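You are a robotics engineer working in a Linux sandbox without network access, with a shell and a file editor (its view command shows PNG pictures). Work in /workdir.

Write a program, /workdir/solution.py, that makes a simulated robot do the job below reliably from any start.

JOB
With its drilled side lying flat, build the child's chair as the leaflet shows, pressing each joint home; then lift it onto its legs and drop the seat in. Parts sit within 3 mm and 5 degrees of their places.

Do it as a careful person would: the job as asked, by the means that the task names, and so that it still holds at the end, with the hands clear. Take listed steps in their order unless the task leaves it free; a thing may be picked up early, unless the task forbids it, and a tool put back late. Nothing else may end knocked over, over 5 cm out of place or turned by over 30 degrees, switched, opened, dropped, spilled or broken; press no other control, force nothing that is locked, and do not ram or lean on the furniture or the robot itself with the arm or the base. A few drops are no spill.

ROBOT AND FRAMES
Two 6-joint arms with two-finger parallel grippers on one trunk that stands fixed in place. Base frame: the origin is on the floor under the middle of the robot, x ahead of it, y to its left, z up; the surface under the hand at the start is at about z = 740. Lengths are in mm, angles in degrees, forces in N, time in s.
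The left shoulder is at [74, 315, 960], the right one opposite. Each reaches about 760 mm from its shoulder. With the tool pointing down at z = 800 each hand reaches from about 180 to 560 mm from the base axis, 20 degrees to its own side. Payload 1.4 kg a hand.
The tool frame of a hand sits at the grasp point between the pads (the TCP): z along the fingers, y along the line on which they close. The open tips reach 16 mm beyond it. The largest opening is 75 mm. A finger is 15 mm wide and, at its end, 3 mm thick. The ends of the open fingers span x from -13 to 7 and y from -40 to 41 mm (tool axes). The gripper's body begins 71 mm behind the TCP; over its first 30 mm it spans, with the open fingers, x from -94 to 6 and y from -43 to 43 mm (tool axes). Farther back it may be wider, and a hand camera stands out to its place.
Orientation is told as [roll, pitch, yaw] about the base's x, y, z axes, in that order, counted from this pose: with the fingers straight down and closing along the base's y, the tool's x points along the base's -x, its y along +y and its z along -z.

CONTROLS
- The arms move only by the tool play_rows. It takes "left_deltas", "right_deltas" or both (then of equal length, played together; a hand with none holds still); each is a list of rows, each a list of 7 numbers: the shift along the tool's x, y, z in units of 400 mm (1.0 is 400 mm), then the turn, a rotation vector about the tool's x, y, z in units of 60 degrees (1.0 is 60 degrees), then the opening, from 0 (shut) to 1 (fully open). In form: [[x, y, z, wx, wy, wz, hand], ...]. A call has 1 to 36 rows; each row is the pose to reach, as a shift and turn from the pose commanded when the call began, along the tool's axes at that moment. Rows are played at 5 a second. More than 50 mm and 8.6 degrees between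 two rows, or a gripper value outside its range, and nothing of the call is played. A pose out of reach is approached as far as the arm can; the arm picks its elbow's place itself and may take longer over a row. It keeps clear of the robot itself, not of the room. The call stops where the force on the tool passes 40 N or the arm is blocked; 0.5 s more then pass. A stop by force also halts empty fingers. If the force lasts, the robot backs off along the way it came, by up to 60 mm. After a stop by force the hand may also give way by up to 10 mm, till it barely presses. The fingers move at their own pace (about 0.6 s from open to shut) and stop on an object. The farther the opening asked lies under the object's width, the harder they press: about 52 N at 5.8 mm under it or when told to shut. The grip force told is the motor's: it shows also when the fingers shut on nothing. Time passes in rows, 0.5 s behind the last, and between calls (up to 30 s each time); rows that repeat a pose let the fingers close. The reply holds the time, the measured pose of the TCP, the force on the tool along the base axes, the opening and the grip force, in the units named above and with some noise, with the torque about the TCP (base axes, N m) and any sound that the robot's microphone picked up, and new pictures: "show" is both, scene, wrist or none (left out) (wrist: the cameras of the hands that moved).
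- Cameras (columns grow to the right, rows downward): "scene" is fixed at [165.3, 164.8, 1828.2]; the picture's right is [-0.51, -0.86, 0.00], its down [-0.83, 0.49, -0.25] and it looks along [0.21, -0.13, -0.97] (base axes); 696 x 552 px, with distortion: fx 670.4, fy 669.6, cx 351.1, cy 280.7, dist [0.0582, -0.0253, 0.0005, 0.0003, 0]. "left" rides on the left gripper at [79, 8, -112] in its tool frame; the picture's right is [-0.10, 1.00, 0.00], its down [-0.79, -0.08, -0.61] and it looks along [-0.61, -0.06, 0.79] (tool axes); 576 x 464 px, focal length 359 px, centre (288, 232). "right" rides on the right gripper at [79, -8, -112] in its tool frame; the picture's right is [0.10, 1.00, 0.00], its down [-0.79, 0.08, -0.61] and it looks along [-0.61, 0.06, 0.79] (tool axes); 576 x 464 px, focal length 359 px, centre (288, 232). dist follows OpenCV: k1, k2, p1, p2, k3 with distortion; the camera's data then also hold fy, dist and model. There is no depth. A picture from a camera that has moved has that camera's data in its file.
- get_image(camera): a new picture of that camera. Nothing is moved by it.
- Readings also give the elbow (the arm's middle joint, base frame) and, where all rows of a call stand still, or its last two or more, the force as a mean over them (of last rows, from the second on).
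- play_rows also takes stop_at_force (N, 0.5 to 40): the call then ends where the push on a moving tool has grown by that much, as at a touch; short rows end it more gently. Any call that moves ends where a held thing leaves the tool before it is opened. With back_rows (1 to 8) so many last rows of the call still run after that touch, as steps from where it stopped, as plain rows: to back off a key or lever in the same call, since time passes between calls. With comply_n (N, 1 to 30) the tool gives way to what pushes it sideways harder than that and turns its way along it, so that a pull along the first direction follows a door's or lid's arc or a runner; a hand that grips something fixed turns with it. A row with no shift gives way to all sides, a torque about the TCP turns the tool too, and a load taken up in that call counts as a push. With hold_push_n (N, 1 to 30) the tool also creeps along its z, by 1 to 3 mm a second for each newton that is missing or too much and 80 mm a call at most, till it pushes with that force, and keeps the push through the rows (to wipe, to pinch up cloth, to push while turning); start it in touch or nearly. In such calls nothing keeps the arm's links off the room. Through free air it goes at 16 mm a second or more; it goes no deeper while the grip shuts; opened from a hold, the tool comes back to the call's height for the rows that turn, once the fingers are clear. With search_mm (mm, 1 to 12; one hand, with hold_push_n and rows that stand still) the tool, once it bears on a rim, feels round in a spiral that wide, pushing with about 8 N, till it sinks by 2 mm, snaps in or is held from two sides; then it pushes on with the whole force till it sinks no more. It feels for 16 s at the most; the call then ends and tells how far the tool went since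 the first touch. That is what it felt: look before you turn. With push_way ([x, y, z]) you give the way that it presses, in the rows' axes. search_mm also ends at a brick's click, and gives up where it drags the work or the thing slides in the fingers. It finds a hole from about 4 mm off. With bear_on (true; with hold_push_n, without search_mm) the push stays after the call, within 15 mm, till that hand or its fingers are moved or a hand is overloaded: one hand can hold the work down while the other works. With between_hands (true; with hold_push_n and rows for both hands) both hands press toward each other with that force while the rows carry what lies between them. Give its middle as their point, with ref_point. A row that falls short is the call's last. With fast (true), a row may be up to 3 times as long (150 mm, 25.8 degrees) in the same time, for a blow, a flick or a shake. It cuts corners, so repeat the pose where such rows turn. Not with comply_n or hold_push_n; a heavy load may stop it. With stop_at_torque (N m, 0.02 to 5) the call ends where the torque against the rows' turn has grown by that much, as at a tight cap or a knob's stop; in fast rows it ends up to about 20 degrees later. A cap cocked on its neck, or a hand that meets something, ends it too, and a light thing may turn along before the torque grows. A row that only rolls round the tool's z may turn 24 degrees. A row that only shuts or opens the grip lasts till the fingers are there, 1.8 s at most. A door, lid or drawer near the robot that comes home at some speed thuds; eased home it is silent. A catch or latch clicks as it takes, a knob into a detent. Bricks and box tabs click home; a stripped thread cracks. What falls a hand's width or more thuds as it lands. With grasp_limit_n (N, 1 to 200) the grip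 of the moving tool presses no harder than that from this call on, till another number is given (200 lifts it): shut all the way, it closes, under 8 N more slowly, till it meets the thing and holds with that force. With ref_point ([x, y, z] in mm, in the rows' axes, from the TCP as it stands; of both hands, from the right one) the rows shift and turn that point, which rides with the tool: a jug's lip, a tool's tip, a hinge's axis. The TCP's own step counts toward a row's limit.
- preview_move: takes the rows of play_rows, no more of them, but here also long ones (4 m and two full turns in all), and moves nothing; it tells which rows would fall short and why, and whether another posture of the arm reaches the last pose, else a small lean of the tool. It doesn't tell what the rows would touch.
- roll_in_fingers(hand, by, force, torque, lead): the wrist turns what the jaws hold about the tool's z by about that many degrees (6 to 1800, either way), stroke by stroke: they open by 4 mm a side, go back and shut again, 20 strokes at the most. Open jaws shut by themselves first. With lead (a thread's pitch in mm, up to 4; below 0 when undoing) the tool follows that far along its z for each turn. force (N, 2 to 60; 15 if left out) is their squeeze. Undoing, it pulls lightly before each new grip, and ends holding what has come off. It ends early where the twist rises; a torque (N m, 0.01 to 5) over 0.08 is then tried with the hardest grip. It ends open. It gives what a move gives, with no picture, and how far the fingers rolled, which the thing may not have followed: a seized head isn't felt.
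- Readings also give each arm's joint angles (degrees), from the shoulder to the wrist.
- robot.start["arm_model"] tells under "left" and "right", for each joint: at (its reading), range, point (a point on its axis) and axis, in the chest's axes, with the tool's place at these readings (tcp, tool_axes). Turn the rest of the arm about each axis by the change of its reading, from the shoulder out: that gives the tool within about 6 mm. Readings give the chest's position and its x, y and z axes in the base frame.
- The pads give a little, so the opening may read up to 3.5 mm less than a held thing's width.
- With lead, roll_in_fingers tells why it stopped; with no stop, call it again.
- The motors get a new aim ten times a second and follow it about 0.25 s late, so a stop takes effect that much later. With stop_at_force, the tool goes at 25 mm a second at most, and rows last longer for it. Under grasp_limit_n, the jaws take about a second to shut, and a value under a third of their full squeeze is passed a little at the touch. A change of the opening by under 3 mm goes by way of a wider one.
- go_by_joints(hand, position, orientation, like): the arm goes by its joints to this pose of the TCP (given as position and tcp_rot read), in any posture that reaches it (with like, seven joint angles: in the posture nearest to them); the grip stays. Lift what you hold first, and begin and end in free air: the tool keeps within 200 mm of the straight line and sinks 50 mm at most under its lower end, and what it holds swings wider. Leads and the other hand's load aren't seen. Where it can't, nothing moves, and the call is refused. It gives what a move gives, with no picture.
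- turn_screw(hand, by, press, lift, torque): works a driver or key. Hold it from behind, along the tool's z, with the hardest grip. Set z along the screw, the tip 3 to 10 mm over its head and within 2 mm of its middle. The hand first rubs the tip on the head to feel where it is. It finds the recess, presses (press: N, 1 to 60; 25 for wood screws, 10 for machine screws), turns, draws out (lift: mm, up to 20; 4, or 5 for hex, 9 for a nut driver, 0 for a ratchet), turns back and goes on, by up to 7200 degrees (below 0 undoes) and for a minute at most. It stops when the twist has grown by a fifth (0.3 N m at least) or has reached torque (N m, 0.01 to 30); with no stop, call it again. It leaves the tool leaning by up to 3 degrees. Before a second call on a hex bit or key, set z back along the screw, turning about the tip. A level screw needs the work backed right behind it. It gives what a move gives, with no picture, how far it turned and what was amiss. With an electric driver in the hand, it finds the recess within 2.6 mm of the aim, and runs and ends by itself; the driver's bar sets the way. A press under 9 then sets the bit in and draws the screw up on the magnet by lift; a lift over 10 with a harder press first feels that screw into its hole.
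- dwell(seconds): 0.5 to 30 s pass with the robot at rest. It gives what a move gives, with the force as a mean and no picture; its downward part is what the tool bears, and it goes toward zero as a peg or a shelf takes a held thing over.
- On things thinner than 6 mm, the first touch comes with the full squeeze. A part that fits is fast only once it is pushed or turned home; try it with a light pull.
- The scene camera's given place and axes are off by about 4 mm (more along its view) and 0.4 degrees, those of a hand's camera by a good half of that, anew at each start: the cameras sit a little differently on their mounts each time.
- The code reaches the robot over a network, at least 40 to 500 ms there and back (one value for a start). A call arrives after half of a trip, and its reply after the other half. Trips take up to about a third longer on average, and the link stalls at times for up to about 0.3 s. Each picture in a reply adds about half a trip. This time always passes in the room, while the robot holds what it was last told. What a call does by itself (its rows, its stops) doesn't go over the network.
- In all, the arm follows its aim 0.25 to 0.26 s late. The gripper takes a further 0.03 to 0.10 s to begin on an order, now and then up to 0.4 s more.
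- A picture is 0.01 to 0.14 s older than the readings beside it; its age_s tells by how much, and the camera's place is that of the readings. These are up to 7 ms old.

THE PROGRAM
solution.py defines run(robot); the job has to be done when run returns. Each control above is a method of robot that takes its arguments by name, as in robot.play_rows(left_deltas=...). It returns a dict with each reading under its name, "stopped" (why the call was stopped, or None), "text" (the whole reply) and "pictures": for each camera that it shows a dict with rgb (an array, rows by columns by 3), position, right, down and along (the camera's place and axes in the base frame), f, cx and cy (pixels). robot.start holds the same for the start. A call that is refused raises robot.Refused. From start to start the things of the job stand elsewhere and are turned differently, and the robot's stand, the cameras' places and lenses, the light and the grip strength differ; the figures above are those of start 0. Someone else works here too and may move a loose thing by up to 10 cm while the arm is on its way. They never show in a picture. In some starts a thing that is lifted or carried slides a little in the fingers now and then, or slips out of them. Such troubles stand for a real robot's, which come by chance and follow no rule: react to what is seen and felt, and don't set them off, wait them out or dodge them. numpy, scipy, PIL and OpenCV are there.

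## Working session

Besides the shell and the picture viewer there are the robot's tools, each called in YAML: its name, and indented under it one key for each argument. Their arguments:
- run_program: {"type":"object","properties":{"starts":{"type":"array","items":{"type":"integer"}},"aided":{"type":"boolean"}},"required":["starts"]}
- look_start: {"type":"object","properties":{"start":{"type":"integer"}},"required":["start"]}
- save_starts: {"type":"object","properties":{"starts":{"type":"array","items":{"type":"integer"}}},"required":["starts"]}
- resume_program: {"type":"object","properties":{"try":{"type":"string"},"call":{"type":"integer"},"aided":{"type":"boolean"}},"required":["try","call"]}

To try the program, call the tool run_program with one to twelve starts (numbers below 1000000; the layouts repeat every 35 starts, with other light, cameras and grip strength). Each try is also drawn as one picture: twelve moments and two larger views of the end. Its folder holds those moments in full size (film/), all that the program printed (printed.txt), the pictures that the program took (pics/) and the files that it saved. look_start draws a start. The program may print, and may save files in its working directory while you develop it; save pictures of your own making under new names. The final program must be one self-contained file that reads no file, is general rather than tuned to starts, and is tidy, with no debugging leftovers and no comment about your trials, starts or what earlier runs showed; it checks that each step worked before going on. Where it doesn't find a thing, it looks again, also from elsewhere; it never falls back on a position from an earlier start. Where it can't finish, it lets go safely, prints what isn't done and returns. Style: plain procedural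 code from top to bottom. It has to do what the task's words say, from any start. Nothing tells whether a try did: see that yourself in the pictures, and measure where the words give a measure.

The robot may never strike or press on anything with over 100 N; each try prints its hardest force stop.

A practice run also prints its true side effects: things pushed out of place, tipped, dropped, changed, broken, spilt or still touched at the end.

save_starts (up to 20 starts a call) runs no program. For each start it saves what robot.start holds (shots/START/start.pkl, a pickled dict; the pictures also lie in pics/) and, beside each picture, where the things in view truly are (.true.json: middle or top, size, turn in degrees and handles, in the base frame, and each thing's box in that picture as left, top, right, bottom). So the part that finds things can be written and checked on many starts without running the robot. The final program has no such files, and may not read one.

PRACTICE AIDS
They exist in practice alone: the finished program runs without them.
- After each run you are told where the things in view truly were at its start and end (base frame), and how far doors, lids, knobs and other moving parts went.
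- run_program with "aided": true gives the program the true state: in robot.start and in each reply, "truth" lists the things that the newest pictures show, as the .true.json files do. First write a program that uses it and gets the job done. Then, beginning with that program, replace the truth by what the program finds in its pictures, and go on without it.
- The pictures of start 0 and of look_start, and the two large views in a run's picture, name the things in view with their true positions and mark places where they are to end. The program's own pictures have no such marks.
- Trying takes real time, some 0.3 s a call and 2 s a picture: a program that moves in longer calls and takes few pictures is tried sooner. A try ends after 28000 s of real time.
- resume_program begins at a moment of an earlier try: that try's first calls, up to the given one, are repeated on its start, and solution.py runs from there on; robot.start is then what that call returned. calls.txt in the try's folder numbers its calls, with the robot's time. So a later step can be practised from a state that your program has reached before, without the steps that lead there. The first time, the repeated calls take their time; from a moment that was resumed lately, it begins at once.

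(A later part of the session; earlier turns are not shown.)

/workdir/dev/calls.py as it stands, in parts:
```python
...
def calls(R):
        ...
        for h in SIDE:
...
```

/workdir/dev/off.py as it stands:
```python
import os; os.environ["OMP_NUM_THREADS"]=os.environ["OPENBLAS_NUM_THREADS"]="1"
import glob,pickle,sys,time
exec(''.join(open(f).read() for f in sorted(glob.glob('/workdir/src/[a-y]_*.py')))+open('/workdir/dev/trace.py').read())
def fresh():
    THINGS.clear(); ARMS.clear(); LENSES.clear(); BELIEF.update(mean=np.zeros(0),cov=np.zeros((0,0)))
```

View /workdir/v/m.png

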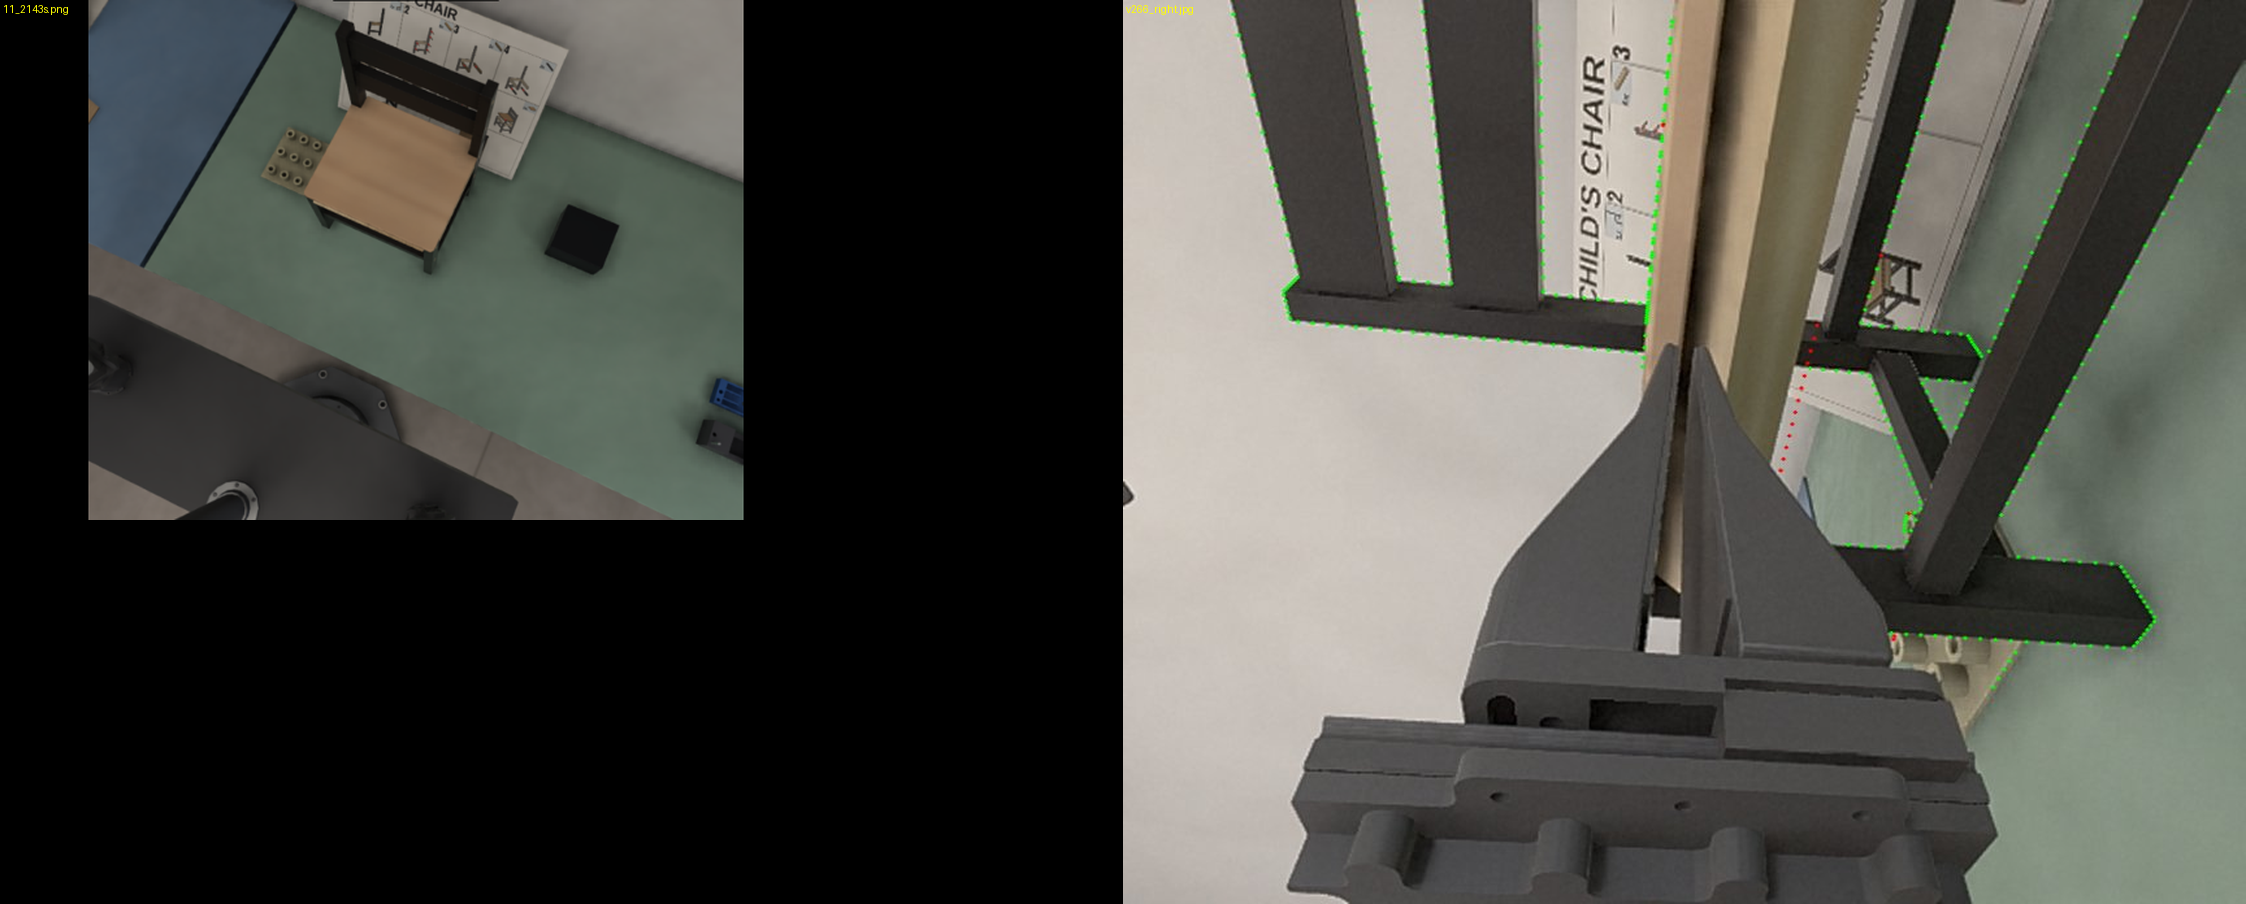

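```bash
cd /workdir && for s in 50 37 43 48; do echo == $s; grep -E "heard|left \[|upper \[|joint [0-9]|pressed|STEP fit_rail" runs/024_start$s/notes.txt | cut -c1-150; done; cat > /tmp/d2.py <<'F'
import sys; sys.argv=sys.argv[:1]
exec(open('/workdir/dev/calls.py').read())
np.set_printoptions(precision=2)
for R,a,b in (('024_start50',487,491),('024_start37',458,464),('024_start43',533,540),('024_start48',480,487)):
    print(R)
    c=np.array([-11,-130,-17.])
    for n,h,P,r in calls(R):
        if a<=n<=b:
            T=read_pose(r,h); print(n,h,len(P),r[h+'_position'],'pred',np.cross(T[:3,:3]@c,[0,0,-9.2])/1000,'meas',r[h+'_ft_torque'],r[h+'_force'],r[h+'_finger_gap'],r[h+'_grip_force'],'y_tool',T[:3,1])
F
python3 /tmp/d2.py
```

```text
== 50
[38s c8]     cand upper [500. 170. 749.] 0.61 1.19 6024.09 0.77
[38s c8]     cand upper [443.03 169.57 749.  ] -178.68 0.64 1968.99 0.25
[38s c8]     cand upper [442.79 168.66 749.  ] -179.23 0.74 2010.68 0.26
[38s c8]     cand upper [500.25 170.24 749.  ] 0.68 0.96 6029.09 0.77
[118s c23] ease left [-0.6  -1.05 -0.01] [-0.16 -0.03  0.05  0.02 -0.15  0.01] bias [ 0.04  0.01 -0.01 -0.01  0.04 -0.  ] F [-1.5  0.6 -0.1]
[121s c24] ease left [ 0.1  -0.06 -0.15] [-0.04  0.04 -0.22  0.4  -0.18 -0.04] bias [ 0.05  0.    0.02 -0.06  0.07  0.  ] F [ 1.5 -0.2 -0.1]
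[133s c28] ease left [ 1.5   1.6  -0.13] [ 0.15  0.1  -0.18  0.12 -0.01  0.12] bias [ 0.01 -0.02  0.06 -0.09  0.07 -0.03] F [-12.9  10.2   1.7]
[136s c29] ease left [ 2.53 -3.22 10.18] [-0.07 -0.74  0.16 -0.83  0.23  0.19] bias [ 0.01 -0.02  0.06 -0.09  0.07 -0.03] F [ 3.2 -3.6  0.2]
[148s c31] ease left [-1.24 -0.46 -0.28] [-0.09  0.29 -0.76  0.84  0.22  0.01] bias [ 0.01 -0.02  0.06 -0.09  0.07 -0.03] F [-4.1  3.1  0.7]
[150s c32] ease left [-0.4  -0.99  2.12] [-0.09 -0.21  0.03  0.05  0.17  0.12] bias [ 0.01 -0.02  0.06 -0.09  0.07 -0.03] F [-10.1   9.1   2. ]
[169s c39] ease left [ 0.05  1.06 -0.43] [ 0.05  0.09 -0.26  0.48 -0.11  0.08] bias [ 0.04 -0.02  0.09 -0.2   0.1  -0.02] F [ 0.4 -0.1  0. ]
[172s c40] ease left [0.44 1.19 0.38] [ 0.17 -0.03  0.01 -0.06  0.22  0.03] bias [ 0.01 -0.02  0.09 -0.19  0.07 -0.02] F [2.  0.2 0.2]
[184s c44] ease left [ 0.26 -0.3   0.7 ] [-0.07  0.08 -0.33  0.25 -0.14 -0.02] bias [ 0.03 -0.04  0.17 -0.25  0.1  -0.02] F [ 4.1 -5.5 -1.7]
[187s c45] ease left [ 1.   -0.36  1.61] [ 0.03 -0.14  0.11 -0.29 -0.01 -0.06] bias [ 0.03 -0.04  0.17 -0.25  0.1  -0.02] F [ 3.8 -4.1  0.7]
[189s c46] ease left [ 0.36 -1.    3.13] [-0.1  -0.29  0.03 -0.07 -0.09 -0.08] bias [ 0.03 -0.04  0.17 -0.25  0.1  -0.02] F [-1.2  1.6  0.7]
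[206s c52] ease left [ 0.42 -1.28  0.29] [-0.13 -0.05  0.1  -0.28 -0.09 -0.14] bias [ 0.05 -0.    0.06 -0.11  0.09  0.01] F [-2.4  0.1 -0.6]
[209s c53] ease left [-0.85 -0.21 -0.27] [ 0.07 -0.04  0.07  0.12  0.06 -0.03] bias [ 0.04  0.    0.05 -0.12  0.08  0.02] F [-4.7  1.1 -0.9]
[221s c57] ease left [ 1.6  -0.72  2.12] [ 0.09 -0.09 -0.21 -0.07  0.09 -0.03] bias [ 0.01  0.02  0.11 -0.11  0.06  0.03] F [ 2.8 -3.6 -0.8]
[224s c58] ease left [ 0.29  0.38 -0.7 ] [ 0.02  0.15 -0.18  0.18  0.06  0.1 ] bias [ 0.01 -0.01  0.15 -0.15  0.05  0.  ] F [-1.1  1.7 -1.4]
[226s c59] ease left [-0.46  0.31 -0.49] [-0.06 -0.04  0.17 -0.08  0.01  0.12] bias [ 0.02 -0.    0.11 -0.13  0.04 -0.03] F [ 1.2 -1.1 -0.4]
[229s c60] ease left [ 1.11 -3.12  9.01] [-0.07 -0.7  -0.51  0.41  0.15 -0.11] bias [ 0.02 -0.    0.11 -0.13  0.04 -0.03] F [ 1.3 -1.9  2.1]
[240s c62] ease left [-2.88  1.58 -1.56] [-0.13 -0.02  0.12  0.6   0.14 -0.13] bias [ 0.02 -0.    0.11 -0.13  0.04 -0.03] F [ 5.8 -7.4 -1.6]
[243s c63] ease left [-1.23  0.74  2.43] [-0.01 -0.32 -0.11  0.75  0.19  0.02] bias [ 0.02 -0.    0.11 -0.13  0.04 -0.03] F [-2.6  4.1  0.3]
[261s c69] ease left [-0.1  -0.57 -0.21] [-0.06 -0.01  0.07 -0.09 -0.01  0.09] bias [ 0.05  0.01  0.03 -0.1   0.09 -0.01] F [-5.9  0.4  1.5]
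[264s c70] ease left [-0.17 -0.08  0.25] [ 0.02 -0.08  0.09 -0.07 -0.14 -0.04] bias [ 0.05  0.02  0.02 -0.09  0.1  -0.  ] F [0.9 0.1 0.6]
[276s c74] ease left [0.24 0.59 0.73] [ 0.02 -0.13  0.02  0.13 -0.04  0.02] bias [ 0.05  0.05  0.02 -0.12  0.11 -0.01] F [-0.6  1.3  0.6]
[278s c75] ease left [0.25 0.08 0.7 ] [ 0.05 -0.02 -0.14  0.18  0.1   0.05] bias [ 0.03  0.05  0.05 -0.17  0.09 -0.02] F [ 2.9 -6.1 -0.4]
[282s c76] ease left [ 0.41 -0.43 -0.53] [ 0.01  0.31 -0.49  0.31  0.03 -0.04] bias [ 0.03  0.05  0.05 -0.17  0.09 -0.02] F [ 1.  -2.2  0.1]
[284s c77] ease left [ 0.63 -0.67  2.3 ] [ 0.02 -0.23 -0.05  0.02 -0.02 -0.12] bias [ 0.03  0.05  0.05 -0.17  0.09 -0.02] F [ 2.8 -6.9 -0.2]
[302s c83] ease left [-0.4   0.25  0.27] [ 0.03 -0.32  0.59 -0.45  0.04  0.12] bias [ 0.04  0.11 -0.14  0.04  0.09 -0.03] F [-0.7 -0.2  0.1]
[305s c84] ease left [-0.42 -0.46  0.3 ] [-0.09 -0.07  0.06  0.07 -0.09 -0.07] bias [ 0.05  0.12 -0.15  0.03  0.1  -0.02] F [-9.2  3.1 -0.7]
[316s c88] ease left [ 0.01 -0.63  0.66] [-0.07  0.06 -0.29  0.3  -0.09 -0.05] bias [ 0.07  0.1  -0.08 -0.05  0.13 -0.01] F [ 5.2 -3.  -1.3]
[319s c89] ease left [ 0.82 -0.8   6.52] [ 0.   -0.79 -0.36  0.82 -0.03 -0.08] bias [ 0.07  0.1  -0.08 -0.05  0.13 -0.01] F [-0.8  1.2  2.8]
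[322s c90] ease left [ 0.56 -1.1   1.53] [-0.08 -0.11 -0.19  0.1  -0.01  0.12] bias [ 0.07  0.1  -0.08 -0.05  0.13 -0.01] F [-1.9  1.5 -1.7]
[337s c96] ease left [ 0.08 -0.37  0.93] [-0.07 -0.26  0.3  -0.29 -0.09  0.13] bias [ 0.08  0.19 -0.23  0.11  0.13 -0.06] F [ 6.5 -0.3 -0.1]
[341s c97] ease left [-0.35  0.46 -0.83] [ 0.11  0.26 -0.38  0.43  0.1   0.18] bias [ 0.06  0.15 -0.18  0.05  0.11 -0.09] F [-1.9  0.4  0.5]
[353s c101] ease left [-0.52 -0.21 -0.23] [-0.09  0.17 -0.29  0.42 -0.04 -0.17] bias [ 0.08  0.11 -0.11 -0.06  0.12 -0.04] F [-2.1  3.2  1.1]
[356s c102] ease left [ 0.25 -0.12  0.45] [ 0.01  0.02 -0.22  0.28  0.01  0.06] bias [ 0.08  0.11 -0.11 -0.06  0.12 -0.04] F [-0.9  0.8 -0.2]
[358s c103] ease left [ 0.6  -0.5   1.62] [ 0.04 -0.18 -0.2   0.27  0.08  0.01] bias [ 0.08  0.11 -0.11 -0.06  0.12 -0.04] F [ 1.4 -0.8  1. ]
[367s c107] STEP fit_rail (0,)
[427s c122] left [] [  0.03  -0.52   0.46   0.19   0.16 -31.97] |rail 0 T[393, 16, 869] y59 t0 d[ 7.4 -0.6 -0.6] |lower T[420, -80, 749] y-91 t0 d[ 7.
[450s c126] ease left [ 1.   -0.55 -1.37] [ 0.12  0.26 -0.1  -0.12  0.27  0.14] bias [ 0.03  0.08 -0.15  0.08  0.04 -0.13] F [ 3.3 -2.3  1.9]
[453s c127] ease left [ 0.22 -0.38 -0.13] [ 0.02  0.45 -0.7   0.6   0.07 -0.14] bias [ 0.02  0.02 -0.05 -0.    0.03 -0.11] F [ 0.4 -1.   0.4]
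[460s c130] ease left [0.31 0.21 0.42] [ 0.04  0.02 -0.13  0.1   0.14  0.05] bias [ 0.02  0.02 -0.05 -0.    0.03 -0.11] F [-0.6 -0.5  0.2]
[463s c131] ease left [0.28 0.27 1.66] [ 0.08 -0.02 -0.33  0.29  0.11 -0.  ] bias [ 0.02  0.02 -0.05 -0.    0.03 -0.11] F [-2.9  2.5 -1.5]
[466s c132]    >> heard: snap
[472s c135] left ['snap'] [ 0.05 -0.15 -0.02  0.04  0.   -0.05] |rail 0 T[393, 16, 868] y89 t0 d[ 7.  -0.1 -0.1] |lower T[420, -80, 749] y-91 t0 d[ 7.
[472s c135] STEP fit_rail (1,)
[520s c149] left [] [-0.49 -1.62 -0.    0.37 -0.81 89.94] |rail 1 T[390, -176, 869] y179 t0 d[ 7.1 -1.3 -0.9] |lower T[420, -80, 749] y-91 t0 d[ 6.6 -
[562s c161]    >> heard: snap
[568s c164] left ['snap'] [-0.01  0.01  0.11 -0.05  0.    1.24] |rail 1 T[389, -176, 868] y90 t0 d[ 6.6 -0.1  0.3] |lower T[419, -80, 749] y-91 t0 d[ 
[568s c164] STEP fit_rail (2,)
[666s c192]    >> heard: snap
[672s c195] left ['snap'] [-0.08 -0.03  0.27  0.02 -0.    0.38] |- |lower T[419, -81, 749] y-91 t0 d[5.8 0.5 0.1]
[672s c195] STEP fit_rail (3,)
[748s c216] left [] [ -0.06  -0.26   0.18   0.09   0.02 -30.42] |rail 3 T[302, -175, 869] y59 t0 d[ 7.  -0.2 -0.6] |lower T[419, -81, 749] y-91 t0 d[6
[782s c226]    >> heard: snap
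[788s c229] left ['snap'] [-0.01 -0.04 -0.01  0.03  0.    0.06] |rail 3 T[302, -175, 868] y89 t0 d[6.6 0.4 0.3] |lower T[418, -81, 749] y-91 t0 d[7.2 
[788s c229] STEP fit_rail (5,)
[868s c253] left [] [-0.09 -0.72 -0.    0.34 -0.15 30.45] |rail 5 T[585, -180, 869] y119 t0 d[ 7.1  0.3 -0.7] |lower T[418, -81, 749] y-91 t0 d[7.7 0.
[906s c263]    >> heard: snap
[912s c266] left ['snap'] [-0.02  0.01  0.06  0.09 -0.01 -0.36] |rail 5 T[585, -180, 868] y89 t0 d[6.9 2.2 0.5] |lower T[419, -81, 749] y-91 t0 d[6.2 
[912s c266] STEP fit_rail (4,)
[968s c283] left [] [-0.3   0.1   0.53 -0.1  -0.05 74.78] |rail 4 T[502, -179, 869] y164 t0 d[ 7.   1.1 -0.5] |lower T[419, -81, 749] y-91 t0 d[6.6 0.
[1008s c293]    >> heard: snap
[1014s c296] left ['snap'] [-0.09  0.   -0.05  0.01 -0.01 -0.51] |rail 4 T[501, -178, 868] y88 t0 d[7.7 0.3 0.1] |lower T[418, -81, 749] y-91 t0 d[7.3
[1028s c299] ease left [1.09 0.21 1.08] [ 0.05  0.01 -0.28  0.18 -0.08 -0.14] bias [ 0.01  0.02  0.02 -0.05  0.05 -0.07] F [ 5.4 -0.7 -0.8]
[1031s c300] ease left [-1.02  0.27  0.35] [-0.01 -0.16  0.07  0.32 -0.22 -0.02] bias [ 0.01  0.04  0.01 -0.1   0.08 -0.06] F [ 0.   0.  -0.7]
[1043s c304] ease left [ 0.38 -0.42 -1.29] [-0.    0.36 -0.42  0.22 -0.01 -0.03] bias [ 0.01 -0.05  0.12 -0.15  0.08 -0.06] F [  8.5 -10.1   3.9]
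[1046s c305] ease left [-0.52 -0.42  1.65] [-0.14  0.18 -0.72  0.5  -0.12 -0.11] bias [ 0.05 -0.09  0.3  -0.27  0.11 -0.03] F [ 6.9 -8.5  5.2]
[1049s c306] ease left [0.56 0.04 0.96] [ 0.06 -0.41  0.73 -0.72 -0.01  0.02] bias [ 0.05 -0.09  0.3  -0.27  0.11 -0.03] F [ 6.9 -9.2  4.8]
[1052s c307] ease left [ 0.3  -0.58  1.21] [-0.06 -0.04 -0.07 -0.12 -0.07  0.04] bias [ 0.05 -0.09  0.3  -0.27  0.11 -0.03] F [-1.6  3.5 -2.2]
[1115s c328] ease left [-1.2   0.26  0.17] [-0.02 -0.19  0.22  0.07 -0.1  -0.05] bias [ 0.02  0.09 -0.05 -0.12  0.11 -0.05] F [ 0.1 -0.2 -0.3]
[1118s c329] ease left [-0.2   0.81 -0.2 ] [ 0.08  0.07 -0.21  0.39  0.2   0.1 ] bias [ 0.01  0.08 -0.02 -0.17  0.08 -0.06] F [-1.4  0.8  1.4]
[1132s c333] ease left [-0.47 -0.42  2.84] [-0.1  -0.1  -0.35  0.17 -0.06  0.09] bias [ 0.03  0.11  0.07 -0.21  0.09 -0.09] F [-3.8  4.5 -3.2]
[1134s c334] ease left [ 0.07 -0.98 -1.3 ] [-0.15  0.52 -0.7   0.39 -0.2  -0.11] bias [ 0.07 -0.02  0.24 -0.31  0.15 -0.06] F [ 2.9 -4.5  1.6]
[1137s c335] ease left [ 0.52 -0.17  1.65] [ 0.11 -0.03 -0.18 -0.01  0.18  0.07] bias [ 0.07 -0.02  0.24 -0.31  0.15 -0.06] F [-0.4  1.9 -0.5]
[1140s c336] ease left [ 0.17 -0.14  0.19] [ 0.04 -0.07  0.16 -0.21  0.15  0.02] bias [ 0.07 -0.02  0.24 -0.31  0.15 -0.06] F [ 1.9 -1.   0.8]
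[1212s c359] ease left [-1.07  0.04 -0.81] [-0.07 -0.1   0.32 -0.21 -0.11 -0.07] bias [ 0.02  0.11 -0.11 -0.11  0.11 -0.04] F [ 0.6 -0.3  0.4]
[1216s c360] ease left [0.46 0.08 0.67] [-0.07 -0.06  0.03 -0.14 -0.08  0.01] bias [ 0.03  0.12 -0.11 -0.09  0.12 -0.04] F [-1.8  0.9 -0.7]
[1230s c364] ease left [ 0.63  0.47 -1.16] [-0.    0.24 -0.27  0.29 -0.1  -0.01] bias [ 0.03  0.06 -0.05 -0.17  0.15 -0.04] F [-0.6  1.7 -2.1]
[1233s c365] ease left [0.51 0.5  1.9 ] [ 0.08 -0.25  0.13 -0.13  0.06 -0.02] bias [ 0.03  0.06 -0.05 -0.17  0.15 -0.04] F [ 6.4 -8.6  4.5]
[1236s c366] ease left [ 0.51 -0.11  1.14] [ 0.01  0.1  -0.4   0.25  0.07  0.01] bias [ 0.03  0.06 -0.05 -0.17  0.15 -0.04] F [-2.2  1.7 -1.5]
[1255s c372] ease left [0.14 0.56 0.21] [ 0.02  0.05 -0.27  0.37  0.   -0.07] bias [ 0.03  0.1  -0.04 -0.2   0.12 -0.02] F [-2.4 -0.2 -0.1]
[1258s c373] ease left [-0.56  1.04  0.23] [ 0.05 -0.15  0.25 -0.08  0.09  0.05] bias [ 0.02  0.13 -0.07 -0.19  0.11 -0.03] F [-1.2 -0.9 -0.9]
[1272s c377] ease left [ 0.29 -0.45 -0.27] [-0.06  0.43 -0.75  0.61 -0.11  0.  ] bias [ 0.04  0.02  0.11 -0.34  0.14 -0.03] F [ 0.5 -1.2  0. ]
[1275s c378] ease left [ 0.56 -0.26  0.9 ] [ 0.   -0.04 -0.04 -0.12  0.    0.07] bias [ 0.04  0.02  0.11 -0.34  0.14 -0.03] F [ 3.4 -5.9  3.1]
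[1278s c379] ease left [0.98 0.07 0.96] [ 0.09  0.03 -0.22  0.1   0.01  0.  ] bias [ 0.04  0.02  0.11 -0.34  0.14 -0.03] F [ 1.7 -3.6  0.7]
[1297s c385] ease left [0.98 0.06 0.31] [ 0.07 -0.01  0.07 -0.31  0.15  0.1 ] bias [ 0.    0.13 -0.09 -0.1   0.07 -0.06] F [ 3.6 -0.3  0. ]
[1300s c386] ease left [ 1.07 -1.6   2.11] [-0.11 -0.1  -0.19  0.05  0.05 -0.04] bias [ 0.02  0.14 -0.07 -0.1   0.06 -0.05] F [10.9 -0.5 -0.9]
[1302s c387] ease left [-0.26  0.64 -0.38] [ 0.15  0.07 -0.09  0.16  0.15 -0.02] bias [-0.    0.13 -0.05 -0.13  0.04 -0.05] F [-8.4  0.2  0.3]
[1314s c391] ease left [0.6  0.45 1.02] [ 0.04  0.04 -0.27  0.19 -0.04 -0.  ] bias [-0.01  0.12  0.01 -0.17  0.05 -0.05] F [ 0.9 -1.6  1.1]
[1318s c392] ease left [ 1.13 -0.58 -0.41] [-0.03  0.17 -0.08 -0.2  -0.05 -0.16] bias [-0.01  0.12  0.01 -0.17  0.05 -0.05] F [ 0.7  1.  -0.3]
[1320s c393] ease left [ 1.28 -0.13  0.59] [ 0.09  0.32 -0.57  0.34  0.03 -0.05] bias [-0.01  0.12  0.01 -0.17  0.05 -0.05] F [ 0.5 -0.2  1.2]
[1338s c399] ease left [-0.11 -0.46 -0.42] [-0.02  0.01  0.12 -0.14  0.04  0.  ] bias [ 0.    0.13 -0.09 -0.09  0.02 -0.05] F [-2.9 -0.4 -1.2]
[1342s c400] ease left [0.87 0.46 1.41] [ 0.11 -0.11  0.03 -0.14 -0.06 -0.09] bias [-0.01  0.14 -0.09 -0.07  0.03 -0.04] F [ 8.7 -0.3 -1.2]
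[1344s c401] ease left [ 0.14  0.07 -1.4 ] [ 0.03  0.21 -0.06 -0.1   0.02  0.11] bias [-0.02  0.12 -0.08 -0.05  0.03 -0.05] F [ 3.7 -0.7 -0.7]
[1357s c405] ease left [-0.04 -0.28 -0.26] [-0.08  0.17 -0.19  0.19 -0.04  0.05] bias [ 0.    0.07 -0.04 -0.1   0.04 -0.06] F [-0.8  0.2 -0.6]
[1360s c406] ease left [ 0.1  -0.07 -0.45] [ 0.01  0.12 -0.07  0.05 -0.09 -0.12] bias [ 0.    0.04 -0.02 -0.11  0.06 -0.03] F [-2.2  0.6 -1.6]
[1363s c407] ease left [ 0.85 -1.35  0.86] [ 0.13  0.11 -0.18 -0.21  0.33  0.08] bias [ 0.    0.04 -0.02 -0.11  0.06 -0.03] F [ 3.7 -2.2  2.2]
[1366s c408] ease left [ 0.35 -1.5   0.7 ] [-0.17 -0.02 -0.01 -0.35 -0.04 -0.13] bias [ 0.    0.04 -0.02 -0.11  0.06 -0.03] F [ 0.2 -0.4 -0.3]
[1383s c414] ease left [-0.84  0.06 -0.13] [ 0.   -0.   -0.1   0.4   0.    0.04] bias [-0.02  0.12 -0.05 -0.17  0.03 -0.06] F [1.3 0.1 0.3]
[1387s c415] ease left [-0.41 -0.83  0.09] [-0.14 -0.02 -0.09  0.3  -0.1   0.03] bias [ 0.    0.12 -0.04 -0.21  0.04 -0.07] F [-0.6  0.9 -0.5]
[1411s c421] ease left [ 0.61 -1.56  1.14] [-0.01 -0.11 -0.02 -0.38  0.25 -0.1 ] bias [ 0.01  0.2  -0.03  0.06 -0.13 -0.  ] F [-0.1  0.5 -3. ]
[1414s c423] ease left [ 0.43 -0.66  0.68] [-0.03 -0.02 -0.07 -0.13  0.01 -0.1 ] bias [ 0.03  0.21  0.02  0.15 -0.14  0.07] F [-0.7  1.1 -2.5]
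[1418s c425] ease left [0.34 0.12 0.37] [ 0.02  0.   -0.07  0.01 -0.02  0.01] bias [ 0.01  0.21  0.06  0.14 -0.13  0.06] F [-0.7 -0.7 -1.7]
[1421s c427] ease left [ 0.34 -1.16  3.69] [ 0.03 -0.34 -0.24 -0.08  0.28 -0.07] bias [ 0.01  0.21  0.06  0.14 -0.13  0.06] F [-2.2  2.7 -3. ]
[1424s c428] ease left [ 0.65 -1.18  6.26] [-0.04 -0.6  -0.39 -0.05  0.07 -0.04] bias [ 0.01  0.21  0.06  0.14 -0.13  0.06] F [ 0.9 -1.7  1.3]
[1426s c429] ease left [ 0.3  -0.19  5.11] [ 0.04 -0.58 -0.23  0.03  0.11  0.09] bias [ 0.01  0.21  0.06  0.14 -0.13  0.06] F [ 0.8 -0.5 -0.2]
[1434s c432]    >> heard: snap
[1439s c434] ease left [-0.31 -0.21 -0.19] [-0.14 -0.03  0.11 -0.09 -0.11  0.06] bias [ 0.    0.12 -0.04 -0.21  0.04 -0.07] F [ 0.3  1.5 -2.1]
[1443s c436] upper ['snap'] [-0.02 -0.13  0.41  0.01 -0.02 -0.03] |- |lower T[418, -81, 749] y-91 t0 d[6.7 0.3 0.1]
[1455s c439] ease left [-0.05 -1.37  0.3 ] [-0.11  0.15 -0.32  0.04  0.01 -0.09] bias [ 0.    0.12 -0.04 -0.21  0.04 -0.07] F [-2.   2.2 -1.5]
[1462s c442] joint 0 ['snap'] |-
[1468s c444] ease left [ 0.26 -0.13  0.61] [-0.07  0.01 -0.11  0.06 -0.08  0.1 ] bias [ 0.    0.12 -0.04 -0.21  0.04 -0.07] F [ 0.3 -0.6 -0.7]
[1475s c447] joint 2 ['snap'] |-
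[1495s c453] joint 3 ['snap'] |-
[1508s c458] joint 1 ['snap'] |-
[1521s c463] joint 4 ['snap'] |-
[1534s c468] joint 5 ['snap'] |-
[1537s c469] pressed [-0.22 -0.1   0.23  0.02 -0.07 -0.06]
[1933s c523] ease left [0.02 0.61 0.36] [ 0.03  0.07 -0.26  0.33  0.08  0.03] bias [-0.01 -0.02  0.07 -0.09 -0.02 -0.01] F [ 2.2 -2.8  2.3]
[1936s c524] ease left [0.43 0.15 0.84] [-0.02 -0.02 -0.1   0.05 -0.05 -0.07] bias [-0.01 -0.02  0.09 -0.1  -0.02  0.  ] F [ 3.  -2.5  1.2]
[1955s c528] ease left [-2.52 -1.31  3.53] [ 0.01 -0.43  0.17  0.01  0.83 -0.11] bias [-0.01  0.29 -0.04 -0.11 -0.6   0.08] F [ 3.4 -1.3 -6.1]
< truncated lines 126-491 >
....   -0.23  0.13 89.91] |rail 3 T[296, -147, 869] y175 t0 d[-4.4  1.8 -0.9] |lower T[418, -60, 749] y-94 t0 d[-4.7  
[748s c215]    >> heard: snap
[753s c218] left ['snap'] [-0.   -0.14 -0.01  0.02 -0.   -0.21] |rail 3 T[295, -147, 868] y85 t0 d[-3.9  2.4  0.1] |lower T[417, -61, 749] y-94 t0 d[-
[753s c218] STEP fit_rail (5,)
[848s c244] left [] [-0.06 -0.17  0.45  0.07 -0.06 29.68] |rail 5 T[578, -169, 869] y116 t0 d[-3.9  3.  -0.2] |lower T[418, -60, 749] y-94 t0 d[-4.1  
[882s c254]    >> heard: snap
[888s c257] left ['snap'] [ 0.01  0.    0.    0.07 -0.   -0.18] |rail 5 T[579, -169, 868] y86 t0 d[-3.2  4.   0.4] |lower T[419, -61, 749] y-94 t0 d[-
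[888s c257] STEP fit_rail (4,)
[988s c286] left [] [-0.17 -1.    0.66  0.42 -0.34 59.18] |rail 4 T[496, -163, 869] y146 t0 d[-4.  2.  0.] |lower T[419, -61, 749] y-94 t0 d[-4.7  2.7
[1024s c295]    >> heard: snap
[1030s c298] left ['snap'] [-0.1  -0.24 -0.14  0.06 -0.01 -0.5 ] |rail 4 T[496, -163, 868] y85 t0 d[-3.8  3.6  0.3] |lower T[418, -60, 749] y-94 t0 d[
[1044s c301] ease left [ 0.25  0.27 -0.78] [ 0.03  0.08  0.08 -0.28  0.11 -0.15] bias [ 0.08 -0.11  0.12 -0.1   0.02 -0.02] F [2.9 0.1 0.6]
[1047s c302] ease left [-0.22 -0.03  0.46] [-0.1  -0.04 -0.11  0.26 -0.03  0.01] bias [ 0.09 -0.1   0.14 -0.14  0.02 -0.02] F [ 4.9 -1.  -0.7]
[1060s c306] ease left [ 0.    0.83 -0.9 ] [ 0.03 -0.1   0.3  -0.12 -0.   -0.04] bias [ 0.08 -0.08  0.06 -0.11  0.02 -0.01] F [-0.5  1.  -1. ]
[1062s c307] ease left [ 0.36  0.72 -1.15] [ 0.12 -0.02  0.26 -0.15  0.11  0.15] bias [ 0.05 -0.07 -0.   -0.07 -0.   -0.05] F [-1.8  0.2 -0.8]
[1065s c308] ease left [0.08 0.84 0.27] [ 0.12 -0.14  0.08  0.04  0.22  0.13] bias [ 0.05 -0.07 -0.   -0.07 -0.   -0.05] F [-0.2 -0.7  0.7]
[1068s c309] ease left [0.13 1.36 2.23] [ 0.18 -0.55  0.18 -0.05  0.21  0.24] bias [ 0.05 -0.07 -0.   -0.07 -0.   -0.05] F [ 2.1 -2.3  4.1]
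[1135s c331] ease left [-0.51  0.36 -1.71] [-0.02  0.31  0.04 -0.24 -0.06  0.03] bias [ 0.09 -0.19  0.13 -0.07  0.04 -0.03] F [-0.6 -0.1  0.6]
[1138s c332] ease left [0.48 1.6  0.35] [ 0.06 -0.02 -0.12  0.11 -0.05  0.08] bias [ 0.09 -0.19  0.14 -0.09  0.05 -0.04] F [ 2.7  1.4 -1.3]
[1141s c333] ease left [-0.5   0.33 -0.96] [-0.06  0.16  0.15 -0.33 -0.06  0.13] bias [ 0.09 -0.21  0.12 -0.04  0.06 -0.06] F [ 0.7  0.8 -1.7]
[1154s c337] ease left [ 0.16  1.93 -0.02] [ 0.1  -0.75  1.43 -0.87  0.07 -0.1 ] bias [ 0.07 -0.02 -0.23  0.18  0.04 -0.03] F [ 6.4 -7.1  2.6]
[1156s c338] ease left [0.31 1.2  0.86] [ 0.08 -0.09 -0.06  0.22  0.11  0.19] bias [ 0.05 -0.   -0.22  0.12  0.01 -0.08] F [-2.   1.7 -1.5]
[1159s c339] ease left [-0.31  0.52  0.94] [-0.06  0.04 -0.37  0.44 -0.13 -0.06] bias [ 0.06 -0.01 -0.12  0.01  0.04 -0.07] F [ 3.7 -2.   1.1]
[1162s c340] ease left [-0.25  0.44  2.07] [ 0.01 -0.27  0.13 -0.04 -0.04 -0.02] bias [ 0.06  0.06 -0.16  0.02  0.05 -0.06] F [ 4.2 -5.1  2.2]
[1165s c341] ease left [-0.47  0.5   7.23] [ 0.09 -0.84  0.37 -0.35  0.23 -0.05] bias [ 0.06  0.06 -0.16  0.02  0.05 -0.06] F [-4.1  5.3 -2. ]
[1176s c343] ease left [-2.78  2.82 -7.87] [-0.04  0.03  0.77  0.67 -0.   -0.02] bias [ 0.06  0.06 -0.16  0.02  0.05 -0.06] F [-0.3 -1.  -0.2]
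[1179s c344] ease left [-2.38  3.03  0.97] [ 0.08 -0.48  0.15  1.01  0.12  0.  ] bias [ 0.06  0.06 -0.16  0.02  0.05 -0.06] F [-4.   5.  -1.4]
[1205s c351] ease left [-0.7   0.15 -0.12] [-0.   -0.09  0.11  0.02  0.16 -0.02] bias [ 0.09 -0.19  0.09 -0.05  0.01 -0.05] F [-5.1  1.1  1.3]
[1208s c352] ease left [-1.2   0.47  0.03] [-0.01 -0.17  0.15  0.17 -0.03 -0.03] bias [ 0.1  -0.16  0.07 -0.07  0.02 -0.05] F [ 0.  -0.3  0.9]
[1221s c356] ease left [1.66 1.44 0.78] [ 0.18 -0.31  0.44 -0.39  0.03  0.15] bias [ 0.05 -0.09 -0.04  0.03  0.01 -0.09] F [-1.1  1.1 -0.2]
[1224s c357] ease left [ 0.87  2.17 -0.34] [ 0.19 -0.31  0.52 -0.17  0.04 -0.02] bias [ 0.   -0.01 -0.17  0.07 -0.   -0.08] F [ 4.8 -5.9  3.1]
[1226s c358] ease left [0.47 1.36 0.65] [ 0.05 -0.38  0.54 -0.33 -0.05 -0.03] bias [-0.01  0.09 -0.31  0.15  0.01 -0.07] F [ 4.6 -8.2  3.9]
[1230s c359] ease left [ 1.35 -0.04  0.55] [ 0.03  0.35 -0.72  0.47  0.03 -0.04] bias [-0.01  0.09 -0.31  0.15  0.01 -0.07] F [ 3.7 -7.   3.1]
[1232s c360] ease left [ 1.05 -0.42  1.04] [ 0.03  0.15 -0.4   0.13  0.21  0.02] bias [-0.01  0.09 -0.31  0.15  0.01 -0.07] F [ 2.6 -4.5  1.8]
[1252s c366] ease left [-0.78  0.66 -0.36] [ 0.11 -0.11  0.27 -0.22  0.1   0.12] bias [ 0.06 -0.13 -0.01 -0.01 -0.01 -0.08] F [-1.2  0.1 -1.5]
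[1256s c367] ease left [-0.73  0.82  0.56] [ 0.2  -0.19  0.14  0.09  0.18  0.16] bias [ 0.04 -0.1  -0.03 -0.02 -0.04 -0.1 ] F [ 1.5 -0.1 -0.6]
[1269s c371] ease left [-0.76  0.07  1.47] [-0.16 -0.45  0.48 -0.38 -0.24 -0.1 ] bias [ 0.08  0.01 -0.15  0.08  0.02 -0.08] F [-1.9  3.6 -1.6]
[1272s c372] ease left [-0.02  0.12 -0.68] [0.08 0.07 0.01 0.04 0.15 0.19] bias [ 0.06 -0.01 -0.15  0.06 -0.01 -0.13] F [ 0.9 -1.5  0.1]
[1275s c373] ease left [-1.1  -0.31  6.46] [-0.09 -0.91  0.3  -0.45  0.15 -0.21] bias [ 0.06 -0.01 -0.15  0.06 -0.01 -0.13] F [ 1.7 -1.6  3. ]
[1277s c374] ease left [-0.67 -1.19 15.29] [-0.03 -1.75  0.08 -0.73  0.28 -0.21] bias [ 0.06 -0.01 -0.15  0.06 -0.01 -0.13] F [-0.7  2.2  1.6]
[1280s c375] ease left [ 1.06 -2.51  0.55] [-0.04 -0.2   0.49 -1.16  0.06 -0.13] bias [ 0.06 -0.01 -0.15  0.06 -0.01 -0.13] F [ 4.1 -6.4  3.5]
[1300s c381] ease left [ 0.56  0.41 -0.14] [ 0.08  0.13 -0.21  0.09  0.01  0.05] bias [ 0.01 -0.14  0.03 -0.04 -0.04 -0.12] F [1.9 0.6 0.6]
[1304s c382] ease left [-0.04 -0.52 -0.51] [-0.16 -0.01  0.19 -0.28 -0.17  0.04] bias [ 0.04 -0.14  0.   -0.01 -0.02 -0.12] F [ 1.4  1.1 -0.1]
[1316s c386] ease left [-0.64  0.24  0.47] [-0.1  -0.34  0.39 -0.25 -0.07 -0.05] bias [ 0.06 -0.05 -0.09  0.06  0.   -0.11] F [ 4.4 -3.4  3.6]
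[1319s c387] ease left [-0.99  0.55  0.05] [-0.02 -0.1   0.07  0.19  0.02  0.11] bias [ 0.07 -0.03 -0.11  0.01 -0.   -0.14] F [-1.2  1.8 -1.4]
[1322s c388] ease left [-1.12  0.07 -0.16] [-0.   -0.18  0.26 -0.04  0.17  0.02] bias [ 0.07  0.01 -0.18  0.02 -0.04 -0.14] F [-0.2  0.1 -0.8]
[1324s c389] ease left [ 0.16  0.73 -0.49] [ 0.15 -0.11  0.26 -0.16 -0.04 -0.21] bias [ 0.03  0.04 -0.24  0.06 -0.03 -0.09] F [-0.3 -0.6  1.1]
[1328s c390] ease left [-0.39 -0.19 -0.6 ] [-0.1  -0.03  0.14 -0.08  0.02 -0.11] bias [ 0.03  0.04 -0.24  0.06 -0.03 -0.09] F [ 4.9 -2.9  2. ]
[1330s c391] ease left [-0.32  0.56  1.92] [ 0.05 -0.34  0.07  0.02  0.09  0.09] bias [ 0.03  0.04 -0.24  0.06 -0.03 -0.09] F [-3.6  2.6 -2.5]
[1349s c397] ease left [-1.14  1.1   0.07] [ 0.11 -0.26  0.49 -0.31 -0.02 -0.18] bias [ 0.01 -0.07 -0.13  0.08 -0.01 -0.07] F [ 2.9  0.4 -0.6]
[1352s c398] ease left [-0.48  0.09  0.5 ] [-0.05 -0.12  0.16  0.02 -0.05  0.09] bias [ 0.01 -0.05 -0.16  0.08 -0.   -0.09] F [-1.7  0.9  0.3]
[1366s c402] ease left [-0.32  1.3  -0.04] [ 0.09 -0.29  0.33 -0.08  0.02 -0.01] bias [-0.01  0.02 -0.24  0.1  -0.01 -0.08] F [ 0.4  0.4 -0.7]
[1368s c403] ease left [-0.52 -0.41  0.47] [-0.17 -0.03 -0.07  0.06 -0.   -0.01] bias [ 0.03  0.03 -0.22  0.08 -0.01 -0.08] F [ 1.2 -0.4 -0.2]
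[1372s c404] ease left [-0.58  0.4   9.95] [-0.08 -1.28 -0.54  0.3  -0.03  0.04] bias [ 0.03  0.03 -0.22  0.08 -0.01 -0.08] F [-1.5  1.4  3.5]
[1382s c406] ease left [-1.16  0.5  -0.02] [-0.12  0.02 -0.09  0.36 -0.01 -0.11] bias [ 0.03  0.03 -0.22  0.08 -0.01 -0.08] F [ 3.9 -2.6  3.6]
[1385s c407] ease left [-0.67  1.41  3.06] [-0.03 -0.31 -0.37  0.66 -0.2   0.04] bias [ 0.03  0.03 -0.22  0.08 -0.01 -0.08] F [ 0.1 -0.2  1.9]
[1402s c413] ease left [-0.54  0.03 -0.89] [ 0.01  0.09  0.18 -0.25  0.1  -0.01] bias [ 0.01 -0.07 -0.21  0.15 -0.03 -0.08] F [-1.6  0.3 -0.5]
[1406s c414] ease left [0.62 0.78 0.  ] [ 0.18  0.12 -0.18  0.22  0.1   0.46] bias [-0.01 -0.09 -0.18  0.12 -0.05 -0.15] F [ 2.7 -0.1 -0.5]
[1427s c419] ease left [-0.45  0.06  0.7 ] [ 0.   -0.34  0.45 -0.24  0.16  0.03] bias [-0.02  0.14 -0.5   0.29 -0.16 -0.17] F [-1.1  0.8 -3.8]
[1430s c421] ease left [ 0.08 -0.33 -1.01] [-0.02 -0.1   0.44 -0.4   0.05 -0.1 ] bias [-0.    0.21 -0.81  0.56 -0.19 -0.09] F [ 5.6 -4.   0.9]
[1434s c423] ease left [0.08 0.11 3.2 ] [ 0.02 -0.06 -0.58  0.36  0.07  0.1 ] bias [-0.02  0.26 -0.4   0.31 -0.24 -0.16] F [ 1.  -0.4 -2. ]
[1438s c425] ease left [ 0.35  0.06 -2.15] [-0.   -0.21  0.9  -0.68  0.02 -0.05] bias [-0.02  0.26 -0.4   0.31 -0.24 -0.16] F [ 6.7 -5.6  4.6]
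[1441s c426]    >> heard: snap
[1445s c428] ease left [-1.1   0.41 -0.38] [-0.11 -0.51  0.96 -0.56 -0.08 -0.22] bias [-0.01 -0.09 -0.18  0.12 -0.05 -0.15] F [-3.7  2.  -3.4]
[1449s c430] upper ['snap'] [-0.27 -0.09 -0.88 -0.53 -0.02 -0.03] |upper T[415, -56, 987] y-95 t0 d[-3.9  2.7 -0.8] |lower T[415, -56, 749] y-95 t0 d[
[1462s c433] ease left [-1.9   0.11  0.44] [-0.05 -0.31  0.34  0.01  0.06 -0.27] bias [-0.01 -0.09 -0.18  0.12 -0.05 -0.15] F [-2.5  2.1 -2.5]
[1469s c436] joint 0 ['snap'] |upper T[415, -56, 987] y-95 t0 d[-2.9  3.  -0. ]
[1475s c438] ease left [-1.4   0.43  0.49] [-0.19 -0.2   0.11  0.17 -0.05 -0.02] bias [-0.01 -0.09 -0.18  0.12 -0.05 -0.15] F [-1.   1.9 -1.9]
[1483s c441] joint 2 ['snap'] |upper T[415, -56, 987] y-95 t0 d[-4.   2.2  0.2]
[1503s c447] joint 3 ['snap'] |upper T[415, -56, 987] y-95 t0 d[-3.9  2.4  0.3]
[1516s c452] joint 1 ['snap'] |upper T[415, -56, 987] y-95 t0 d[-3.9  2.4  0.3]
[1530s c457] joint 4 ['snap'] |upper T[415, -57, 987] y-95 t0 d[-3.4  2.8  0.3]
[1543s c462] joint 5 ['snap'] |upper T[415, -57, 987] y-95 t0 d[-2.2  3.1  0.3]
[1547s c463] pressed [-0.16 -0.23  0.43 -0.01 -0.1  -0.11]
[1592s c466] ease left [-1.94  0.71  1.1 ] [-0.14 -0.53  0.63 -0.1  -0.01 -0.15] bias [ 0.03  0.06 -0.36  0.15 -0.04 -0.11] F [-1.6  1.9 -0.6]
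[1595s c467] ease left [0.97 1.13 1.84] [ 0.2  -0.04 -0.33  0.27  0.28 -0.08] bias [-0.    0.06 -0.31  0.11 -0.08 -0.09] F [ 5.4 -5.8  3.7]
[1624s c472] ease left [ 3.44 -1.3   5.76] [-0.   -0.65  0.15 -1.13 -0.33 -0.18] bias [-0.    0.51 -0.41  0.9   0.15  0.03] F [ 6.6 -6.2 -3.3]
[1627s c473] ease left [ 1.34 -1.78  2.86] [-0.08 -0.17 -0.16 -0.42  0.14  0.02] bias [-0.    0.51 -0.41  0.9   0.15  0.03] F [ 0.4 -0.1 -7.7]
[1631s c474] ease left [-1.93  1.15 -2.67] [-0.15  0.14  0.18  0.38  0.03  0.17] bias [-0.    0.06 -0.31  0.11 -0.08 -0.09] F [ 1.8 -1.5  0.3]
[1660s c478] ease left [-0.62 -0.75 -1.17] [-0.25  0.3  -0.12 -0.01  0.01 -0.01] bias [ 0.07 -0.02 -0.28  0.11 -0.09 -0.09] F [1.8 0.5 0.1]
[1664s c479] ease left [ 0.67  0.27 -0.94] [-0.02  0.15 -0.07 -0.15 -0.   -0.05] bias [ 0.07 -0.04 -0.27  0.13 -0.09 -0.08] F [ 0.1  0.2 -1.1]
[1690s c484] ease left [ 5.16 -0.64  4.46] [ 0.03 -0.46 -0.32 -0.6   0.32 -0.28] bias [ 0.05  0.28 -0.04  0.55 -0.31  0.11] F [-1.6  0.2 -8.8]
[1693s c485] ease left [1.83 0.22 1.31] [ 0.08 -0.35  0.18 -0.52  0.12 -0.11] bias [ 0.05  0.28 -0.04  0.55 -0.31  0.11] F [-1.1  0.1 -6.8]
[1698s c486] ease left [-3.05  0.92 -1.45] [-0.05  0.17  0.09  0.55 -0.31  0.23] bias [ 0.07 -0.04 -0.27  0.13 -0.09 -0.08] F [ 3.3 -1.   1.2]
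[1774s c508] seat left [-3.99 -1.29 -0.15 -0.12  0.12 -0.03] |seat T[477, 278, 928] y-105 t0 d[-4.5  3.4 11. ] |lower T[515, 392, 940] y-15 t90 d[-5.6
024_start50
487 right 18 [499.0, -199.6, 908.8] pred [-0.02 -1.21 -0.  ] meas [-0.05, -1.1, -0.01] [-0.4, 0.1, -8.9] 17.7 50.0 y_tool [ 0.98 -0.17 -0.06]
488 right 36 [503.3, -254.0, 1074.7] pred [ 0.28 -0.96  0.  ] meas [-0.3, -0.26, -0.11] [-7.4, 3.1, -13.6] 17.5 51.0 y_tool [0.75 0.11 0.65]
489 right 36 [407.5, -340.6, 1102.0] pred [ 1.18 -0.26  0.  ] meas [0.75, 0.29, -0.01] [0.1, -1.4, -6.2] 17.5 50.3 y_tool [0.21 0.95 0.25]
490 right 36 [454.8, 39.4, 1000.3] pred [0.69 0.94 0.  ] meas [-0.02, 0.31, -0.05] [0.0, -2.8, 0.7] 17.5 49.9 y_tool [-0.81  0.57 -0.13]
491 right 1 [454.7, 39.5, 1000.2] pred [0.69 0.94 0.  ] meas [-0.01, 0.25, -0.02] [-1.1, -2.2, -0.3] 17.5 51.1 y_tool [-0.81  0.57 -0.13]
024_start37
458 left 18 [315.9, 63.0, 906.4] pred [0.61 1.05 0.  ] meas [0.64, 0.89, 0.0] [-0.5, 0.9, -8.6] 17.6 51.9 y_tool [-0.78  0.63  0.02]
459 left 1 [317.7, 62.8, 910.5] pred [0.6  1.05 0.  ] meas [0.73, 0.9, -0.06] [0.5, -0.8, -6.9] 17.6 52.2 y_tool [-0.78  0.62  0.01]
460 left 36 [342.0, 183.8, 1038.0] pred [0.26 1.14 0.  ] meas [0.06, 0.9, -0.01] [-0.3, 0.3, -11.3] 17.8 52.4 y_tool [-0.92  0.35 -0.18]
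461 left 33 [373.6, 349.3, 1015.0] pred [0.06 1.19 0.  ] meas [0.0, 1.11, 0.02] [1.0, -0.9, -7.2] 17.8 52.6 y_tool [-1.    0.06 -0.03]
462 left 12 [386.0, 320.7, 952.9] pred [0.03 1.19 0.  ] meas [-0.03, 1.1, 0.01] [0.2, 0.3, -6.5] 17.8 51.7 y_tool [-1.    0.02 -0.02]
463 left 10 [387.1, 318.4, 930.4] pred [0.02 1.18 0.  ] meas [-0.08, 1.12, 0.05] [5.8, -1.0, -7.3] 17.8 51.8 y_tool [-1.    0.01 -0.05]
464 left 10 [385.2, 320.2, 911.4] pred [0.03 1.19 0.  ] meas [0.1, 1.09, 0.0] [2.3, -0.5, -7.5] 17.8 51.9 y_tool [-1.    0.02 -0.04]
024_start43
533 right 12 [424.3, -30.5, 866.6] pred [ 0.56 -1.07  0.  ] meas [0.02, -0.01, -0.01] [-2.3, 0.1, 0.0] 34.6 0.1 y_tool [0.94 0.33 0.05]
534 right 2 [424.4, -30.3, 866.5] pred [ 0.56 -1.07  0.  ] meas [0.01, 0.17, 0.53] [2.2, -1.2, 0.8] 17.4 57.2 y_tool [0.94 0.33 0.06]
535 right 18 [423.9, -31.1, 905.9] pred [ 0.56 -1.07  0.  ] meas [0.42, -1.07, 0.02] [1.5, -0.9, -8.9] 17.4 57.0 y_tool [0.95 0.32 0.03]
536 right 36 [397.4, -191.7, 1146.5] pred [ 0.31 -0.49  0.  ] meas [0.04, -0.57, -0.06] [3.6, -2.4, -7.7] 17.4 56.8 y_tool [0.44 0.11 0.89]
537 right 36 [411.1, -179.1, 1088.4] pred [0.88 0.47 0.  ] meas [0.74, 0.36, 0.02] [-1.0, -0.1, -8.5] 17.4 57.4 y_tool [-0.37  0.64  0.68]
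538 right 36 [410.0, -29.2, 971.2] pred [0.43 1.11 0.  ] meas [0.5, 0.95, 0.04] [-6.4, -4.4, -10.6] 17.4 57.1 y_tool [-0.93  0.37 -0.03]
539 right 6 [400.0, -7.4, 960.5] pred [0.28 1.14 0.  ] meas [0.33, 1.01, -0.02] [1.6, 1.4, -7.0] 17.4 56.9 y_tool [-0.96  0.25 -0.09]
540 right 11 [401.6, -6.5, 939.4] pred [0.23 1.13 0.  ] meas [0.27, 1.05, -0.04] [4.0, 4.3, -6.5] 17.4 56.8 y_tool [-0.96  0.21 -0.16]
024_start48
480 left 2 [264.6, 71.4, 867.9] pred [0.47 1.12 0.  ] meas [0.0, -0.03, 0.07] [-0.1, -0.5, 0.1] 17.5 59.2 y_tool [-0.86  0.52 -0.03]
481 left 17 [264.8, 72.4, 907.9] pred [0.47 1.12 0.  ] meas [0.44, 0.96, 0.0] [0.5, 0.0, -8.6] 17.5 58.8 y_tool [-0.86  0.52 -0.05]
482 left 36 [339.7, 147.5, 1017.2] pred [0.58 1.01 0.  ] meas [0.48, 0.91, 0.02] [-1.2, -0.1, -9.0] 17.5 59.1 y_tool [-0.78  0.6  -0.2 ]
483 left 33 [396.7, 299.9, 951.2] pred [0.3  1.15 0.  ] meas [0.28, 1.04, 0.0] [3.0, -1.0, -7.5] 17.5 58.7 y_tool [-0.95  0.3  -0.06]
484 left 10 [398.8, 300.9, 936.4] pred [0.29 1.14 0.  ] meas [0.33, 0.94, -0.06] [-1.6, 0.2, -8.8] 17.5 58.5 y_tool [-0.95  0.29 -0.1 ]
485 left 11 [395.0, 301.9, 913.0] pred [0.3  1.14 0.  ] meas [0.23, 0.97, -0.01] [-1.1, 0.1, -6.8] 17.5 58.5 y_tool [-0.95  0.29 -0.08]
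486 left 21 [391.8, 302.8, 911.4] pred [0.3  1.14 0.  ] meas [0.11, 0.31, 0.08] [3.3, -1.0, 1.2] 17.5 59.0 y_tool [-0.95  0.29 -0.06]
487 left 2 [391.6, 302.9, 911.2] pred [0.3  1.14 0.  ] meas [-0.01, 0.02, 0.02] [-0.5, 0.7, -0.3] 35.3 0.0 y_tool [-0.95  0.29 -0.06]
```

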